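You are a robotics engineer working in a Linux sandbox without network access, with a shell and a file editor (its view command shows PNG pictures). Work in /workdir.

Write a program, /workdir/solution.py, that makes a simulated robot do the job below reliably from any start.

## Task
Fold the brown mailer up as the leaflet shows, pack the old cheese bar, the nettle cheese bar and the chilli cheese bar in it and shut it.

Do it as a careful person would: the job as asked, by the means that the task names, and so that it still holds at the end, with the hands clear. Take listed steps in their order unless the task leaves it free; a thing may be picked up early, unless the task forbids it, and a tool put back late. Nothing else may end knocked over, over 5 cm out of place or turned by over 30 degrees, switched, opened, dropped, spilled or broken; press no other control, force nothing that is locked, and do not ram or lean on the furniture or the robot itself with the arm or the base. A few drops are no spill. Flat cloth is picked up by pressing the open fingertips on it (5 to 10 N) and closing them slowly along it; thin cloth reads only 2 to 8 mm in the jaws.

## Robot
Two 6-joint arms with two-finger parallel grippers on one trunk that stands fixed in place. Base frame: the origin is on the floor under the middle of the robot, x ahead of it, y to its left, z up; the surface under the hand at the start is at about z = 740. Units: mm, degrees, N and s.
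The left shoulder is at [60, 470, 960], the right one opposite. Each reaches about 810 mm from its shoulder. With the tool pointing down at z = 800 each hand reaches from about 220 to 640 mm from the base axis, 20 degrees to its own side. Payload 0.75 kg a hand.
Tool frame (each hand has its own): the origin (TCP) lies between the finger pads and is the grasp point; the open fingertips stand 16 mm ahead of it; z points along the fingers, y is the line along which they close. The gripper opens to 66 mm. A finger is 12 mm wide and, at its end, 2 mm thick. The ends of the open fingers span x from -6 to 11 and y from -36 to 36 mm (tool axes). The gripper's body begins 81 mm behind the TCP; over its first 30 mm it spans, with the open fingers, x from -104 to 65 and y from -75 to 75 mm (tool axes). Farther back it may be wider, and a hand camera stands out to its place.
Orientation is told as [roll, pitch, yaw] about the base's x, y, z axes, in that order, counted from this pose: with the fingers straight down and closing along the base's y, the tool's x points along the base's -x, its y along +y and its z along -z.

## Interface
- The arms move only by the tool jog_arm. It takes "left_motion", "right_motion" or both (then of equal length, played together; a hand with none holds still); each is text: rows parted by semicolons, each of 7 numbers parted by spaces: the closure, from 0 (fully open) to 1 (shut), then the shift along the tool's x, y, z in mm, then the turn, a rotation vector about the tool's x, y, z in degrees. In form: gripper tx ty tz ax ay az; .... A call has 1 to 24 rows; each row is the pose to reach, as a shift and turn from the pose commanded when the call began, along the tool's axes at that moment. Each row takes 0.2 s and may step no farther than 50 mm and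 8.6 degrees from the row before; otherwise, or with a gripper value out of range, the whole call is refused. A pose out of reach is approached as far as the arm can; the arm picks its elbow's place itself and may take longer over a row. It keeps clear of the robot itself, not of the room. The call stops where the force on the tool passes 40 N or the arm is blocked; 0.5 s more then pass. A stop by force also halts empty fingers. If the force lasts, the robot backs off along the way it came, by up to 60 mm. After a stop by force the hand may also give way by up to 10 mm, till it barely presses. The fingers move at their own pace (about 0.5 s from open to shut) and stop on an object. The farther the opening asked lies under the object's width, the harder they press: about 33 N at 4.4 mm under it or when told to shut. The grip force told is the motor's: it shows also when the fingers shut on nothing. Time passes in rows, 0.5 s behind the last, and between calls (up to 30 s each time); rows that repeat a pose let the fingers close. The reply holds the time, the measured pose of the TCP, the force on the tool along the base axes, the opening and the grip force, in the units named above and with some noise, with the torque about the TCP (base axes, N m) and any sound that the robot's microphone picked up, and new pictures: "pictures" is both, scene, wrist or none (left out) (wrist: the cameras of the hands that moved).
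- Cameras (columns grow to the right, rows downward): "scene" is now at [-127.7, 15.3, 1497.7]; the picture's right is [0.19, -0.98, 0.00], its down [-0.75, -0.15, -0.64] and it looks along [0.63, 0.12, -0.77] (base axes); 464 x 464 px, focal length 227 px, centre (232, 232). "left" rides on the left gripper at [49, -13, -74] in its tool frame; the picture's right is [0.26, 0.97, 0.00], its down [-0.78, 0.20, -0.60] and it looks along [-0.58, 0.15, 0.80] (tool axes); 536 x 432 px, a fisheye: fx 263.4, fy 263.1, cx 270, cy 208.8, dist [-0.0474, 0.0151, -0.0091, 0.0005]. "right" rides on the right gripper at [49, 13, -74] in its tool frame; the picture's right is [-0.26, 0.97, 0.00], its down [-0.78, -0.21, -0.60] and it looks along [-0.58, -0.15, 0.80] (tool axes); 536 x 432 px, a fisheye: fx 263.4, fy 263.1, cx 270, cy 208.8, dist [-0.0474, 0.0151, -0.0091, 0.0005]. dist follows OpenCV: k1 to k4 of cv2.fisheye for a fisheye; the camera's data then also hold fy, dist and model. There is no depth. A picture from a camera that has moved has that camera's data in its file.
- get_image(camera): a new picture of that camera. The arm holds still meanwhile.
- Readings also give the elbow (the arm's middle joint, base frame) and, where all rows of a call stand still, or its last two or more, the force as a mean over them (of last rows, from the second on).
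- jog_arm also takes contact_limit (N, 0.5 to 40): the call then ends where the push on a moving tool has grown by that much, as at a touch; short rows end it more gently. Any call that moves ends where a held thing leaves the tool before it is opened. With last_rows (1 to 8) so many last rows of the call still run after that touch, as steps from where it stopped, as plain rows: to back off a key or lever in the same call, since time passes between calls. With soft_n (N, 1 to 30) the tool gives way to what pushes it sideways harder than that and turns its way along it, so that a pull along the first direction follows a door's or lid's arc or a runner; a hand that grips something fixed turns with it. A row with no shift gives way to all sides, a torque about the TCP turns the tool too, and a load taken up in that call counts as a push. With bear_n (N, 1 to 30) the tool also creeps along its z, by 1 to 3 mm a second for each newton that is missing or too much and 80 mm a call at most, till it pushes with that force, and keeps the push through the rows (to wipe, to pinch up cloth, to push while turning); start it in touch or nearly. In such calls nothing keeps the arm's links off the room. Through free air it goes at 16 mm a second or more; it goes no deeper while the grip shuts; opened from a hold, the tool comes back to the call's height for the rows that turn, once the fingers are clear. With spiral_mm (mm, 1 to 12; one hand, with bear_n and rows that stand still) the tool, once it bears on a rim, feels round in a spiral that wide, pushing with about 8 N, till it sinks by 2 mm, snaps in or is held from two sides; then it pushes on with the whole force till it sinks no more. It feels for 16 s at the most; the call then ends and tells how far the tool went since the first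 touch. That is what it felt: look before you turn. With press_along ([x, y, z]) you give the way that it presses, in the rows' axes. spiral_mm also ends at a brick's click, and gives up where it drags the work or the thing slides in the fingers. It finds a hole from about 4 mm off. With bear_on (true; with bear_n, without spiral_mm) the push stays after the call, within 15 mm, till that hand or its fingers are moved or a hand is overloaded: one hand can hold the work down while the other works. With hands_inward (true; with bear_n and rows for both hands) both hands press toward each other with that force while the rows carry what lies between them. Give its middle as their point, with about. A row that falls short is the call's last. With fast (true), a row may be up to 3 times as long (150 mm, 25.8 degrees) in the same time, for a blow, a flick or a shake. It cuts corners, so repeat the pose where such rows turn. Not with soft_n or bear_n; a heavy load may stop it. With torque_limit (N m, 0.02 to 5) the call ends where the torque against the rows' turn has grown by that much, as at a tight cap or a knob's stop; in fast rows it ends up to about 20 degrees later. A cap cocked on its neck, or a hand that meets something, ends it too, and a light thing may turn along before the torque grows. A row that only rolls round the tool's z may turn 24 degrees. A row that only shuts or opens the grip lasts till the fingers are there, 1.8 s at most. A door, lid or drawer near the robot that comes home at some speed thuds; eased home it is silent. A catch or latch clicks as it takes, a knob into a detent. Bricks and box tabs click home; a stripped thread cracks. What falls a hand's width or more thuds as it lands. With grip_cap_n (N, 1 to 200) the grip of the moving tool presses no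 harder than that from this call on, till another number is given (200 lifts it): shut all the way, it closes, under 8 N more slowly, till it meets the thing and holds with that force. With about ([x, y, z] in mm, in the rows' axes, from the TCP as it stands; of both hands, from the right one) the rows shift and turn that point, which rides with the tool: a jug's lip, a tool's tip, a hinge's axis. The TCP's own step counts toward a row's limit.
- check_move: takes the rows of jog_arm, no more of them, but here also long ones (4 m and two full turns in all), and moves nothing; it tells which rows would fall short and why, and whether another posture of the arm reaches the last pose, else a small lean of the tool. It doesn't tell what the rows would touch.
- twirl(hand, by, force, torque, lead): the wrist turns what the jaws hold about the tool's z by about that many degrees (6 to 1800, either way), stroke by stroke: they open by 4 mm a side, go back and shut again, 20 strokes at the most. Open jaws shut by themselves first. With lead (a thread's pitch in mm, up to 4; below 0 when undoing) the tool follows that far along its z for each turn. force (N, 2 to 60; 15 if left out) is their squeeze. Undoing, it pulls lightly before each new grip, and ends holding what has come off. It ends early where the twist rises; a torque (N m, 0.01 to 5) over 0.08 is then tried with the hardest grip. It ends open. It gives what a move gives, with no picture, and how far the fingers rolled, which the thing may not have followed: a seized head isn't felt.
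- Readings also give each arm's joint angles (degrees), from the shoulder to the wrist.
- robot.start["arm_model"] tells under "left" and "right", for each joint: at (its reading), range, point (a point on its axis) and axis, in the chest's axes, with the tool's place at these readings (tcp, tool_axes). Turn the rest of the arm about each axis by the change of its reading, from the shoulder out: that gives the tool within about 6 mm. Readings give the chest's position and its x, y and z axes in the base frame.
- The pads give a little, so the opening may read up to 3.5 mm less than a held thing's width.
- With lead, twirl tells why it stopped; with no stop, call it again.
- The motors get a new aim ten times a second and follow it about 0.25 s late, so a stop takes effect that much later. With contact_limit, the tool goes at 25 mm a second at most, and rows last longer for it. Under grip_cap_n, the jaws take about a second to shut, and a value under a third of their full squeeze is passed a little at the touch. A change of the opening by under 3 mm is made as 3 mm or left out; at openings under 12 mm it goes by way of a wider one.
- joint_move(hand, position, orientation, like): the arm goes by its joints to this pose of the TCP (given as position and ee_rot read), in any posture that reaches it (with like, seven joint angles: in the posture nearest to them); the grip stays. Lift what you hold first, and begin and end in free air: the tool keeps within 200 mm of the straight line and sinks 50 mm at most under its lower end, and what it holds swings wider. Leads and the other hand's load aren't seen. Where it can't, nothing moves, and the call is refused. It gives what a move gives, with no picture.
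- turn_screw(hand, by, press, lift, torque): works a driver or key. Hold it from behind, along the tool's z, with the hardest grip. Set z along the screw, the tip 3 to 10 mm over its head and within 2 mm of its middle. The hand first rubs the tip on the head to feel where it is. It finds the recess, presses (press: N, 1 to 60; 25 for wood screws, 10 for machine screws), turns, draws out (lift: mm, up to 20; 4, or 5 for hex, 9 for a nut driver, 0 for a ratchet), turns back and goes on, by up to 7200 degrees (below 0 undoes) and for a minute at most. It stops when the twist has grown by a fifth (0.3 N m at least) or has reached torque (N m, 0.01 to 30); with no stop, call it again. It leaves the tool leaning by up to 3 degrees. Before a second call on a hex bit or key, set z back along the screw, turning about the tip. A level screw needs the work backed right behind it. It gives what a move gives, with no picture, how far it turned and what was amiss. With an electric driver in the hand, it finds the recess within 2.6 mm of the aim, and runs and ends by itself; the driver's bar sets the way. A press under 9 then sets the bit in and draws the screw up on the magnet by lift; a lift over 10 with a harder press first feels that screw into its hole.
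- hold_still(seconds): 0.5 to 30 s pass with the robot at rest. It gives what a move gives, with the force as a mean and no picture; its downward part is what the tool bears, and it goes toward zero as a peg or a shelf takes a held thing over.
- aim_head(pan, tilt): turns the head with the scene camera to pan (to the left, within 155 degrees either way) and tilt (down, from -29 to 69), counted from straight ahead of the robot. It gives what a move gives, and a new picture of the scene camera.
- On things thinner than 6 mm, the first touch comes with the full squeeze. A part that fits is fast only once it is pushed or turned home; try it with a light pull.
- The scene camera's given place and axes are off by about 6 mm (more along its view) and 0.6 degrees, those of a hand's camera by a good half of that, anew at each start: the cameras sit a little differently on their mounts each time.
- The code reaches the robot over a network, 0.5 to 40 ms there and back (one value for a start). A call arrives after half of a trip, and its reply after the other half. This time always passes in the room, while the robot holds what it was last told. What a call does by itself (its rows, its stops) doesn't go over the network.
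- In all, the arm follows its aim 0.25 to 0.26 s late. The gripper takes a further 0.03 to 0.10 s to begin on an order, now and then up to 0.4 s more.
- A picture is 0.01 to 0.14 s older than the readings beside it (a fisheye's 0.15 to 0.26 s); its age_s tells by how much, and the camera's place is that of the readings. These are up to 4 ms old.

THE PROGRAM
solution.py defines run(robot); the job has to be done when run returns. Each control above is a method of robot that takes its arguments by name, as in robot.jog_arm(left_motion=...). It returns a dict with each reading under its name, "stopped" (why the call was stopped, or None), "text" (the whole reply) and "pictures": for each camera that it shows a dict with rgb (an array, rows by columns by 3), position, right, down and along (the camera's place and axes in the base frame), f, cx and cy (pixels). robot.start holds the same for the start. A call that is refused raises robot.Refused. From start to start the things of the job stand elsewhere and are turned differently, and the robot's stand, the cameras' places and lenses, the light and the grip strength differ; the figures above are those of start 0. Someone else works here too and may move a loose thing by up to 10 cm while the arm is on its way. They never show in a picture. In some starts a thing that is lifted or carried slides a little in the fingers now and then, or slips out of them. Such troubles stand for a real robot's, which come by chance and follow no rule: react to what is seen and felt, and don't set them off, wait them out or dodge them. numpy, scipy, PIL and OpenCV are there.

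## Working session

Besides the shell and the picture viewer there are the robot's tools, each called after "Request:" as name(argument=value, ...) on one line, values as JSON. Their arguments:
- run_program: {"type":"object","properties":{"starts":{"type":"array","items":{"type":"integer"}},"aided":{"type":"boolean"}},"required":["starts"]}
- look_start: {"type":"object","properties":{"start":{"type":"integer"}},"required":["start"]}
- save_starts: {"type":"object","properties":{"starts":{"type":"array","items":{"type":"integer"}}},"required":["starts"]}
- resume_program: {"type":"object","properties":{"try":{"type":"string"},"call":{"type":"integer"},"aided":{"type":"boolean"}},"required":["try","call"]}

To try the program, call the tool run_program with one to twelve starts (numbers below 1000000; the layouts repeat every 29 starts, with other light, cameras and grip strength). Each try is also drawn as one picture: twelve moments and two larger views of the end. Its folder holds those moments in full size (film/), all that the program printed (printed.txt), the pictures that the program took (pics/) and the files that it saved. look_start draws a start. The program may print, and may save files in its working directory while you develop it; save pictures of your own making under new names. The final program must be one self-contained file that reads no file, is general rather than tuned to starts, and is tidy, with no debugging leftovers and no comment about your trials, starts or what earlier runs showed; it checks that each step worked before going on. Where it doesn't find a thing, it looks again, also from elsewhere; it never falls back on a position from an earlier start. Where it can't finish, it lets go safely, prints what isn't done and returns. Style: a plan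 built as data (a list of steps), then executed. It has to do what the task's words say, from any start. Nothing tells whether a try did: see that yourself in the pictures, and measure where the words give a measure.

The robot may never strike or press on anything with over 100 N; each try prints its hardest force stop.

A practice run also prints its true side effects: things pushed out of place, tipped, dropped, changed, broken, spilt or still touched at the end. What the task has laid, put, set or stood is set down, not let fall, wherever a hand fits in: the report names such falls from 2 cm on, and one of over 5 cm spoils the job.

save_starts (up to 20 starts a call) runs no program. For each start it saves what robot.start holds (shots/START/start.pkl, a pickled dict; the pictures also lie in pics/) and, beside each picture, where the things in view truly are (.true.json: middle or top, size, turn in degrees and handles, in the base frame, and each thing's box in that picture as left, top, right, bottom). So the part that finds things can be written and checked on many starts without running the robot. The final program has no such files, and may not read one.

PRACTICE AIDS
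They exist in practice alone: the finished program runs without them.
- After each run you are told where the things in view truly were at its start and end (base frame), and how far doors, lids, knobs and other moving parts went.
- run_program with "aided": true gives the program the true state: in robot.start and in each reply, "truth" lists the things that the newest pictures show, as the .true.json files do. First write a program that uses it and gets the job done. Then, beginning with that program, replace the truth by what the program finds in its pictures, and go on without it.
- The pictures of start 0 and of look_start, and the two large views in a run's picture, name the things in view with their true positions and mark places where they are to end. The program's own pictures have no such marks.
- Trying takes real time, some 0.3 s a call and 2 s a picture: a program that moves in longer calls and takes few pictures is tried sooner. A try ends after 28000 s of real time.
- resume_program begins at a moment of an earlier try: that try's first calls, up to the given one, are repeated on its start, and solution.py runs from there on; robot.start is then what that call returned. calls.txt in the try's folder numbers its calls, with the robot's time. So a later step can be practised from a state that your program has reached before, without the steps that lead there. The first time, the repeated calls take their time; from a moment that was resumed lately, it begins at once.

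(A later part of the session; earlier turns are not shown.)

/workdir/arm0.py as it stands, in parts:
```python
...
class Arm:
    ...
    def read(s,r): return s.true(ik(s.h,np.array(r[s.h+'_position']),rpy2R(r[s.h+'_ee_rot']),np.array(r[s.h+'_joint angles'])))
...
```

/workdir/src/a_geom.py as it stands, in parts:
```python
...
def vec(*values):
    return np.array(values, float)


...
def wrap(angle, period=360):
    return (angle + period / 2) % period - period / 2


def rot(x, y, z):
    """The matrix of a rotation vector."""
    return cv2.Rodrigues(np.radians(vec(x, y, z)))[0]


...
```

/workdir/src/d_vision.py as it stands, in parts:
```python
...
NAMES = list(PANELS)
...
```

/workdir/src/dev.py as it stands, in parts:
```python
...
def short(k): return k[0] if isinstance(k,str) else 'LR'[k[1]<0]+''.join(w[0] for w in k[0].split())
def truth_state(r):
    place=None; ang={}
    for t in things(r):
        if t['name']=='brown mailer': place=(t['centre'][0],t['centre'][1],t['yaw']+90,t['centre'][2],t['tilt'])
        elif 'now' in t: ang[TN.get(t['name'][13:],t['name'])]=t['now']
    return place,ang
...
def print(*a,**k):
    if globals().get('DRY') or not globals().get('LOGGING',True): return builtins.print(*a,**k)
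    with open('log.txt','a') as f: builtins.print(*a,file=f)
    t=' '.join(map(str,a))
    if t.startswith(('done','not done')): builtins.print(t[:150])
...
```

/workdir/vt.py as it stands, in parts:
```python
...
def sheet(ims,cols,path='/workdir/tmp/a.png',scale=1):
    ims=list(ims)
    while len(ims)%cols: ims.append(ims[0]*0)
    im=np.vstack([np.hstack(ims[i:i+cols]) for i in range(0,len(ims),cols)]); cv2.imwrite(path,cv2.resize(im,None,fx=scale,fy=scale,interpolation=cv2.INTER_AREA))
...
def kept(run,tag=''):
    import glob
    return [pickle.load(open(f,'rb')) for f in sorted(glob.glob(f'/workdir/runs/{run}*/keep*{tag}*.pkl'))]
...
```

```bash
cd /workdir; wc -l runs/073*/log.txt; sed -n '/raise the back/,$p' runs/073_start19/log.txt | cut -c1-170
```

```text
  152 runs/073_start0/log.txt
   95 runs/073_start11/log.txt
   73 runs/073_start19/log.txt
  320 total
== 192 raise the back wall lead 1
202 pinch 87,96,1 e-1,1,0 F-6,7,24 op57
211 lifted 87,96,1 e-1,1,1 F-6,8,25 op55 Lbe=38
224 LOOK 307,70,6 d-0.6,-0.0,0.1 m0.96/1171 Lbe=24(18)
241 hold -20,0,6 e-1,-0,0 F3,6,12 op36 Lbe=18 M306,69 y6 z741 t0
246 clamped 87,119,19 e1,-1,1 F4,-2,4 op2 Lbe=48 b=2
250 up 68,126,28 e2,0,-0 F5,-0,-2 op2 Lbe=-4 b=73
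254 moved 68,126,28 e3,7,-1 F-8,6,5 op2 Lbe=-2 M376,18 y-2 z741 t0
270 dwell 40,124,24 e1,3,-1 F5,-3,4 op2 Lbe=-17 M367,16 y-6 z744 t1 b=143
277 off 55,212,118 e1,-0,-1 F7,-2,-5 op30 Lbe=4 M377,10 y0 z741 t0
297 LOOK 376,7,-1 d-0.7,-0.6,0.0 m0.93/1163 b=83? Lbe=4
== 297 raise the front wall lead 1
308 pinch -55,35,2 e-2,1,-0 F-5,6,25 op62 b=83
316 lifted -55,35,2 e-1,1,0 F-5,9,28 op60 f=32
328 LOOK 376,7,-0 d-0.4,-0.6,0.1 m0.93/1086 f=12?
342 hold 28,-36,4 e1,1,-0 F6,10,16 op0 f=13
348 over -19,35,30 e-2,-1,3 F-12,10,14 op46 Lfe=-12 Rfe=-12 f=142
363 off -85,175,139 e-1,0,2 F5,-4,-2 op61
378 LOOK 377,7,-1 d-0.9,-0.2,0.1 m0.90/1159 f=87? Lfe=-12 Rfe=-12
== 378 fold the left ears in lead 1
392 hold -8,-42,3 e0,-0,-0 F-2,-2,22 op0 f=86
399 over 35,67,31 e3,-1,2 F-4,5,4 op0 Lbe=144 b=71
411 off 23,198,108 e-1,1,1 F6,-3,-4 op0 Lbe=86
419 over -33,72,31 e7,14,-1 F-10,12,8 op0 Lfe=26 Lo=-6 Lt=5 M396,-3 y-12 z744 t1 Ro=2 f=106
430 off -25,196,106 e0,1,0 F6,-3,-4 op0 Lfe=12 Lt=1 M396,-3 y-12 z741 t0 f=86
447 LOOK 394,-2,-13 d-0.3,-0.0,-0.1 m0.89/1101 Lfe=12 Lbe=84?
== 447 fold the left ears in lead 1
459 hold -8,-42,3 e1,1,-0 F1,1,27 op0 M394,0 y-12 z741 t0
467 over -33,72,31 e-4,-3,1 F-9,4,2 op0 Lfe=144 Lo=0 f=77
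478 off -25,196,106 e0,3,-1 F9,-1,-4 op0 Lfe=85
494 LOOK 393,-2,-13 d-0.8,-0.2,-0.0 m0.93/1213 Lfe=84
== 494 fold the right ears in lead 1
508 hold -8,-42,2 e-0,1,-0 F-6,-3,27 op0
517 over 41,67,35 e2,-0,4 F-3,6,4 op0 Rbe=146 b=69
528 off 29,198,113 e-1,-2,1 F5,-5,-5 op0 Rbe=87
537 over -38,72,35 e-5,-2,2 F-4,6,2 op0 Rfe=149 Ro=0 f=74
549 off -30,196,111 e-1,1,-1 F5,-5,-4 op0 Rfe=89
566 LOOK 396,-2,-12 d-0.6,-0.2,0.4 m0.95/1207 Rfe=88 Rbe=85 Ri=4(-0)
== 566 stand the walls upright lead 1
582 hold -8,-42,2 e1,0,0 F-0,-1,25 op0 M396,0 y-12 z741 t0
586 front -90,140,85 e0,-1,1 F3,-5,-5 op0 f=86
593 back 85,190,110 e0,0,-1 F6,-3,-5 op0 Rw=2 b=84
610 LOOK 395,-1,-12 d-1.1,-0.4,0.4 m0.92/1224 f=87? b=84? Ri=4(-0)
== 610 roll the right side wall in lead 1
624 pinch -8,166,3 e-0,3,-1 F-2,5,26 op59
632 lifted -8,166,3 e0,6,0 F-5,9,30 op54 Ri=33
roll the right side wall in: stopped in row 2 (right hand): the force on the tool passed its limit at 46 N (the readings are from after the stop); the commanded pose is n
652 LOOK 395,-1,-12 d-0.8,0.0,0.4 m0.88/1241 Li=4(1) Rt=4(-0) Ri=5(14)
not done: roll the right side wall in; roll the left side wall in; pack the old cheese bar; pack the nettle cheese bar; pack the chilli cheese bar; bend the lid's left wi
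```

```bash
cd /workdir; sed -n '/raise the front/,$p' runs/073_start0/log.txt | cut -c1-150 | grep -v " hold \|pinch"; echo; sed -n '/fold the left/,$p' runs/073_start11/log.txt | cut -c1-150| grep -v " hold \|pinch"
```

```text
== 329 raise the front wall lead 1
349 lifted -56,35,2 e-6,1,-0 F-1,2,28 op56 f=30
360 LOOK 368,8,-6 d-0.0,0.7,-0.1 m0.91/1171 f=8?
380 over -19,35,30 e-1,-2,5 F-10,5,12 op45 Lfe=-11 Rfe=-11 f=141
395 off -85,175,139 e-3,-1,1 F5,-4,-3 op61 Lfe=-9 Rfe=-9
409 LOOK 368,8,-6 d-0.2,0.8,-0.2 m0.88/1183 f=87? Lfe=-11 Rfe=-11
== 409 fold the left ears in lead 1
430 over 35,67,31 e3,-1,5 F-4,3,3 op0 Lbe=143 b=71
441 off 23,198,108 e1,0,1 F6,-1,-5 op0 Lbe=85
449 over -33,72,31 e-3,-4,0 F-5,5,2 op0 Lfe=158 M374,2 y-11 z741 t0 f=74
461 off -25,196,106 e0,1,-2 F6,-2,-4 op0 Lfe=94
477 LOOK 376,2,-11 d-0.3,1.1,-0.3 m0.91/1193 Lfe=91(94) Lbe=82(85)
== 477 fold the right ears in lead 1
499 over 41,67,35 e2,-0,3 F-4,5,2 op0 Rbe=146 b=69
511 off 30,198,114 e-1,-1,1 F4,-5,-4 op0 Rbe=87
520 over -40,72,36 e-3,-2,2 F-2,6,2 op0 M377,4 y-11 z741 t0 Rfe=150
532 off -32,196,113 e-1,1,2 F3,-4,-3 op0 Rfe=89
549 LOOK 379,4,-11 d0.2,1.3,0.3 m0.92/1244 Rfe=88 Rbe=85 Ri=3(-0)
== 549 stand the walls upright lead 1
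569 front -90,140,85 e0,-2,2 F3,-5,-5 op0 f=86
576 back 85,190,110 e0,-1,1 F6,-3,-6 op0 Rw=2 b=84
594 LOOK 379,4,-11 d-0.1,1.1,0.3 m0.89/1243 f=87? b=84? Lo=-4(0) Ri=4(-0)
== 594 roll the right side wall in lead 1
616 lifted -8,166,3 e-2,0,-0 F-5,8,30 op59 Ri=33 Rt=2
630 LOOK 379,3,-11 d0.0,1.4,0.4 m0.89/1241 Lo=-4(0) Li=5(1) Rbe=84(87) Ri=18(14)
656 bent -25,83,53 e1,1,0 F-3,9,10 op36 Rbe=95 Rfe=96 Ri=36 Ro=91 Rt=87
656 far -8,-42,1 e-2,-0,-0 F-1,-3,29 op0
   shut (90.3,69.7,110.4) foot 97.0,2.9 op8.6 ff16 F [ 2.  4. -3.]
   light (90.4,76.6,103.7) foot 97.0,2.1 op8.7 ff18 F [-8. -9. 17.]
   open (89.6,77.6,101.5) foot 95.7,2.1 op29.6 ff0 F [ 0.  0. -6.]
681 ridge -24,97,63 e0,0,-1 F1,-2,30 op0 M384,5 y-11 z742 t0 Rbe=90 Rfe=90 Ri=92 b=87 f=88 click, click
   pressed (89.5,87.0,92.3) foot 95.8,1.0 op0.0 ff26 F [ 1.  0. -5.]
700 LOOK 385,4,-10 d0.1,1.3,0.4 m0.87/1278 Lbe=81(85) Lo=-4(0) Lt=5(1) Li=5(1) Rfe=84(90) Rbe=82(90) Ro=91 Rt=96(87) Ri=90
== 700 roll the left side wall in lead 1
723 lifted -8,166,-0 e-2,-0,0 F-9,6,31 op59 Li=35 Lt=2
738 LOOK 385,5,-10 d0.1,1.0,0.4 m0.90/1224 Lbe=81(85) Lo=-5(-0) Lt=5(1) Li=18(14) Rbe=83(90)
762 bent -25,83,53 e1,2,-6 F-2,4,5 op35 Lbe=89 Lfe=92 Li=32 Lo=89 Lt=98
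762 far -8,-42,3 e0,1,-0 F1,-2,28 op0
   shut (90.3,72.8,107.3) foot 96.9,2.6 op8.4 ff34 F [ 5. -7. -3.]
   light (89.7,80.5,99.8) foot 96.9,1.8 op9.7 ff3 F [-2.  1.  6.]
   open (89.6,80.7,98.5) foot 95.8,1.8 op29.8 ff0 F [ 2. -3. -5.]
786 ridge -24,97,60 e-2,0,-0 F0,-1,31 op0 Lfe=90 Li=92 Lt=87 M387,2 y-11 z742 t0 b=89 f=89 click, click
   pressed (89.5,87.2,92.1) foot 95.8,1.0 op0.0 ff26 F [ 2. -1. -4.]
804 LOOK 390,2,-11 d0.2,0.9,0.1 m0.90/1221 Lbe=83(90) Lo=90 Lt=59(87) Li=128(92) Rfe=84(90)
== 804 pack the old cheese bar lead 1
    old 0.70 [311.1 485.8  86. ]
    nettle 0.65 [278.2 376.3 144. ]
    chilli 0.75 [ 562.4 -260.   171. ]
    old left 180 16 0.82 [309.  483.7  86. ] [-5.3  1.7  1. ]
824 grip 2,-0,6 e-1,0,-1 F-0,-2,4 op46 click, click
834 down 6,-34,8 e-1,-0,3 F-6,7,6 op46
843 off -19,200,120 e-1,1,1 F6,-4,-2 op0
859 LOOK 390,1,-11 d0.5,1.1,0.2 m0.90/1124 Rfe=84(90)
   in box old 0.69 [390.3 -46.8 171. ] [2.  6.2 1. ]
== 859 pack the nettle cheese bar lead 1
    nettle 0.64 [278.2 376.3 144. ]
    chilli 0.75 [ 562.4 -260.   171. ]
    nettle left 180 16 0.72 [280.3 379.7 146. ] [-3.   1.7  0. ]
877 grip 2,0,6 e0,-1,-1 F1,0,3 op46
887 down 6,34,8 e-1,-1,2 F0,-1,4 op46
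895 off -19,200,120 e1,1,-1 F7,-5,-2 op0
912 LOOK 389,1,-11 d0.2,1.3,0.1 m0.91/1122 Rfe=83(90)
   in box nettle 0.63 [405.7  53.6 163. ] [-0.6  1.6  0. ]
== 912 pack the chilli cheese bar lead 1
    chilli 0.75 [ 562.4 -260.   171. ]
    chilli right 180 16 0.87 [ 559.4 -260.2  171. ] [0.1 0.8 0. ]
932 grip 2,-0,6 e-0,-1,-0 F-3,2,2 op46
942 down 6,0,8 e-1,1,3 F-3,9,8 op46
948 off -19,200,120 e1,1,-1 F3,-7,-2 op54
961 LOOK 390,1,-11 d0.5,1.5,0.2 m0.91/1086 Lbe=84(90)
   in box chilli 0.76 [392.6   1.5 169. ] [-0.7  2.5  0. ]
== 961 bend the lid's left wing and its tuck lead 1
977 clamp 59,66,195 e2,-1,3 F-2,2,2 op2 M387,0 y-11 z741 t0
985 bent 34,66,166 e-5,-4,-3 F-5,1,-0 op2 M389,0 y-12 z743 t1 l=4 t=109
989 off 17,116,195 e-0,0,-0 F6,-3,-5 op36 M388,0 y-11 z741 t0 t=61
1001 clamp 59,114,117 e3,-1,3 F-5,2,3 op2
1005 bent 35,95,116 e1,-1,4 F-2,4,4 op2 Lw=82
1008 off 8,144,140 e1,-0,2 F7,-4,-5 op36 Lw=40
1018 over 40,61,115 e1,-0,1 F-7,4,2 op20 Lw=154 l=-0
1030 off 21,174,145 e-1,0,-1 F9,-1,-5 op51 Lw=91
1051 LOOK 391,0,-11 d0.6,1.2,0.8 m0.93/1253 t=58(61) Lbe=83(90) Lw=86(91)
== 1051 bend the lid's right wing and its tuck lead 1
1071 clamp 59,114,118 e2,-2,2 F-5,4,4 op2 M389,-2 y-11 z741 t0
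1075 bent 35,95,116 e3,2,2 F1,7,2 op2 Rw=82 l=3
1078 off 8,144,140 e0,-1,1 F4,-6,-5 op36 Rw=40
1088 over 40,61,115 e1,0,3 F-5,8,3 op21 Rw=155 l=0
1100 off 21,174,145 e-1,-0,0 F5,-4,-5 op49 Rw=92
1121 LOOK 392,-1,-11 d0.3,0.9,0.0 m0.94/1315 Lw=84(91) Rw=85(92)
== 1121 shut the lid lead 1
1135 over 39,20,145 e-0,-2,1 F-4,2,5 op20 l=2 t=149
1140 l 23,20,159 e1,-0,1 F5,-2,-1 op29 M386,3 y-10 z741 t0 b=91 t=120
1144 l -10,20,139 e-1,-2,4 F-6,5,3 op32 M384,4 y-10 z741 t0 l=19
1149 l -32,20,111 e-2,-0,-2 F8,-6,-1 op38 M382,6 y-10 z741 t0 l=40 t=130
1152 l -42,20,86 e-1,-0,-1 F-2,1,8 op44 l=56
1153 l -45,20,68 e0,-1,-0 F-2,1,8 op54 l=64
1154 l -10,20,82 e1,3,-1 F6,-5,0 op66 M368,11 y-7 z741 t0 t=112
1156 l -20,20,63 e6,2,5 F1,1,12 op66 l=81 t=108
1157 l -20,20,62 e5,2,6 F1,1,21 op66
1165 pressed -20,20,62 e5,3,5 F2,2,24 op66 l=83 t=104
1169 off -20,170,147 e-1,1,-0 F7,-4,-4 op66 l=69 t=103
1176 LOOK 369,12,-7 d-0.0,1.8,0.0 m0.95/1409 l=69 t=104
not done: shut the lid

== 309 fold the left ears in lead -1
330 over 34,67,30 e3,-1,4 F-3,5,4 op0 Lbe=144 b=71
342 off 23,198,107 e1,0,-0 F5,-4,-4 op0 Lbe=86
351 over -33,72,31 e-8,1,-2 F-8,13,6 op0 Lfe=23 Lo=-3 Lt=3 M383,-16 y-4 z743 t1 Ro=2 f=103
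362 off -25,196,106 e-0,0,-0 F4,-4,-4 op0 Lfe=10 Lt=1 M383,-16 y-4 z741 t0 f=86
379 LOOK 386,-22,-5 d-0.0,0.3,0.2 m0.82/1136 Lfe=8 Lbe=84?
== 379 fold the left ears in lead -1
400 over -33,72,31 e-5,-2,1 F-5,5,2 op0 Lfe=168 Lo=0 M395,-26 y-12 z741 t0 f=70
412 off -25,196,106 e-0,1,1 F6,-3,-3 op0 Lfe=100
429 LOOK 397,-31,-13 d-0.5,0.6,0.7 m0.87/1214 Lfe=97(100)
== 429 fold the right ears in lead -1
451 over 40,67,35 e3,0,3 F-4,6,3 op0 Rbe=144 b=70
462 off 29,198,113 e0,-1,1 F4,-3,-5 op0 Rbe=86
472 over -42,72,37 e-4,-1,1 F-3,6,2 op0 M395,-24 y-12 z741 t0 Rfe=151 f=73
483 off -34,196,114 e-0,-2,1 F4,-5,-3 op0 Rfe=90
500 LOOK 398,-30,-13 d-0.4,0.2,0.0 m0.89/1236 Rfe=88 Rbe=84(86)
== 500 stand the walls upright lead -1
521 front -90,140,85 e1,-1,2 F3,-5,-4 op0 f=86
528 back 85,190,110 e0,-0,1 F6,-3,-5 op0 Rw=2 b=84
545 LOOK 398,-30,-13 d-0.5,0.3,0.1 m0.87/1240 f=87? b=83? Li=4(-0) Rbe=82(86)
== 545 roll the right side wall in lead -1
567 lifted -8,166,3 e-1,4,1 F-5,8,32 op55 Ri=34
581 LOOK 400,-29,-13 d-1.2,0.3,0.2 m0.86/1250 Li=4(-0) Rbe=81(86) Ri=17(14)
608 bent -25,83,53 e1,0,-0 F-4,6,12 op35 Rbe=92 Ri=42 Ro=90 Rt=85
608 far -8,-42,1 e1,1,0 F-1,-1,26 op0
   shut (90.3,70.0,110.0) foot 96.9,2.9 op8.3 ff26 F [ 2.  4. -3.]
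   light (90.0,81.2,99.2) foot 97.0,1.6 op9.4 ff3 F [-5. -5. 11.]
   open (89.6,81.2,98.0) foot 95.7,1.7 op30.6 ff0 F [ 0.  1. -5.]
632 ridge -24,97,62 e1,-0,-0 F4,-6,31 op0 M400,-21 y-12 z742 t0 Rbe=90 Ri=92 Rt=87 b=88 f=88 click, click
   pressed (89.5,87.0,92.3) foot 95.8,1.0 op0.0 ff21 F [-0. -0. -5.]
651 LOOK 402,-30,-12 d-0.6,-0.6,0.6 m0.85/1294 Li=4(-0) Rfe=83(90) Rbe=82(90) Ro=90 Rt=93(87) Ri=93
== 651 roll the left side wall in lead -1
675 lifted -8,166,-1 e-2,1,1 F-9,8,29 op59 Li=33
690 LOOK 403,-29,-12 d-0.2,0.6,0.5 m0.88/1185 Lo=-4(-0) Li=18(13) Rbe=82(90)
715 bent -25,83,53 e-5,-2,-8 F-5,3,4 op36
715 far -8,-42,3 e0,1,-0 F3,4,23 op0
   shut (-0.0,0.5,14.7) foot 226.9,17.3 op2.2 ff26 F [ 5. -9. -3.]
   light (0.0,0.5,14.7) foot 226.9,17.3 op3.4 ff3 F [-4.  6.  8.]
   open (0.0,0.5,14.7) foot 226.9,17.3 op30.6 ff0 F [ 5. -7. -3.]
739 ridge -24,97,58 e-3,3,-5 F3,-2,31 op0 Lfe=91 M401,-23 y-12 z741 t0 f=91
   pressed (0.0,0.5,14.7) foot 226.9,17.3 op0.0 ff20 F [ 1. -2. -4.]
   shut (0.0,0.5,14.7) foot 226.9,17.3 op2.2 ff26 F [-1.  0.  3.]
   light (0.0,0.5,14.7) foot 226.9,17.3 op3.4 ff3 F [-2.  1.  6.]
   open (0.0,0.5,14.7) foot 226.9,17.3 op29.8 ff0 F [ 5. -8. -4.]
759 ridge -24,97,58 e-5,3,-5 F-7,5,29 op0 M402,-25 y-11 z741 t0
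   pressed (0.0,0.5,14.7) foot 226.9,17.3 op0.0 ff20 F [-0.  0. -5.]
   shut (0.0,0.5,14.7) foot 226.9,17.3 op2.2 ff26 F [-5.  6.  2.]
   light (0.0,0.5,14.7) foot 226.9,17.3 op3.4 ff3 F [-2.  2.  5.]
   open (0.0,0.5,14.7) foot 226.9,17.3 op30.1 ff0 F [ 4. -8. -4.]
780 ridge -24,97,58 e-3,2,-5 F0,1,29 op0
   pressed (0.0,0.5,14.7) foot 226.9,17.3 op0.0 ff20 F [ 1. -1. -5.]
roll the left side wall in: the tabs did not click into their slots
810 LOOK 405,-32,-11 d-0.6,-0.0,0.5 m0.89/1140 Lo=-5(0) Lt=7(0) Li=16
not done: roll the left side wall in; pack the old cheese bar; pack the nettle cheese bar; pack the chilli cheese bar; bend the lid's left wing and it
```

View /workdir/runs/073_start0/film.png

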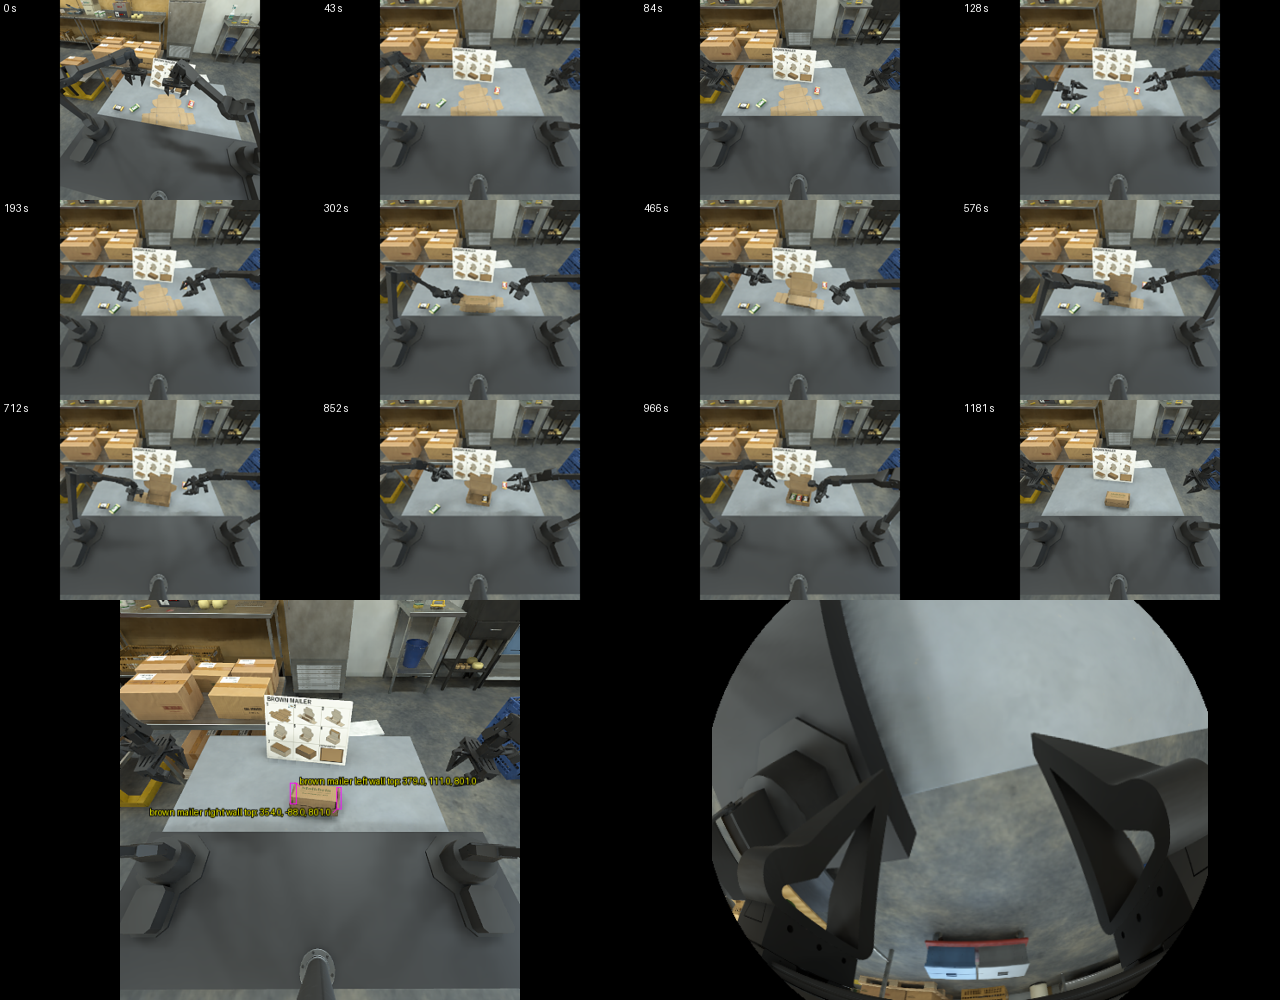

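```bash
cd /workdir
cat > tmp/t13.py <<'E'
exec(open('/workdir/vt.py').read())
K=kept('073_start0','look')
for k in K[-2:]:
    p,a=truth_state(k); print(k['time'],p,{short(n):v for n,v in a.items() if n in NAMES})
    for t in k['truth']:
        if 'bar' in t['name']: print(t['name'],rot(0,0,-p[2])@(vec(*t['centre'])-(*p[:2],740)),wrap(t['yaw']-p[2],180),t['tilt'])
ims=[]
for k in K[-2:]:
    ims+=[cv2.resize(p['rgb'][::-1,::-1,::-1],None,fx=1,fy=1)[150:] for p in k['data'][0]]
sheet(ims,4,scale=.85)
E
python3 tmp/t13.py
```

```text
1121.3 (389.0, -1.0, -11.0, 741.0, 0) {'Rw': 92.3, 'Lw': 91.1, 'Rt': 86.5, 'Lt': 87.8, 't': 60.6, 'Ro': 89.5, 'Ri': 92.8, 'Lo': 89.5, 'Li': 91.5, 'Lbe': 89.5, 'Lfe': 89.5, 'l': -0.1, 'b': 90.2, 'Rbe': 89.5, 'Rfe': 89.5}
old cheese bar [  8.91 -56.33  12.  ] 3.0 0
nettle cheese bar [ 7.56 55.46 12.  ] -7.0 0
chilli cheese bar [ 4.12 -0.22 12.  ] 0.0 0
1176.3 (367.0, 11.0, -7.0, 741.0, 0) {'Lt': 87.8, 'Lw': 91.0, 'Rt': 86.5, 'Rw': 92.2, 'Lbe': 89.5, 'Lo': 89.5, 'Li': 91.5, 'Ro': 89.5, 'Lfe': 89.5, 'l': 68.6, 't': 102.6, 'b': 91.2, 'f': 89.0}
old cheese bar [  7.82 -55.46  12.  ] 3.0 0
nettle cheese bar [ 6.2  56.17 12.  ] -7.0 0
chilli cheese bar [ 2.98  0.37 12.  ] 0.0 0
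```

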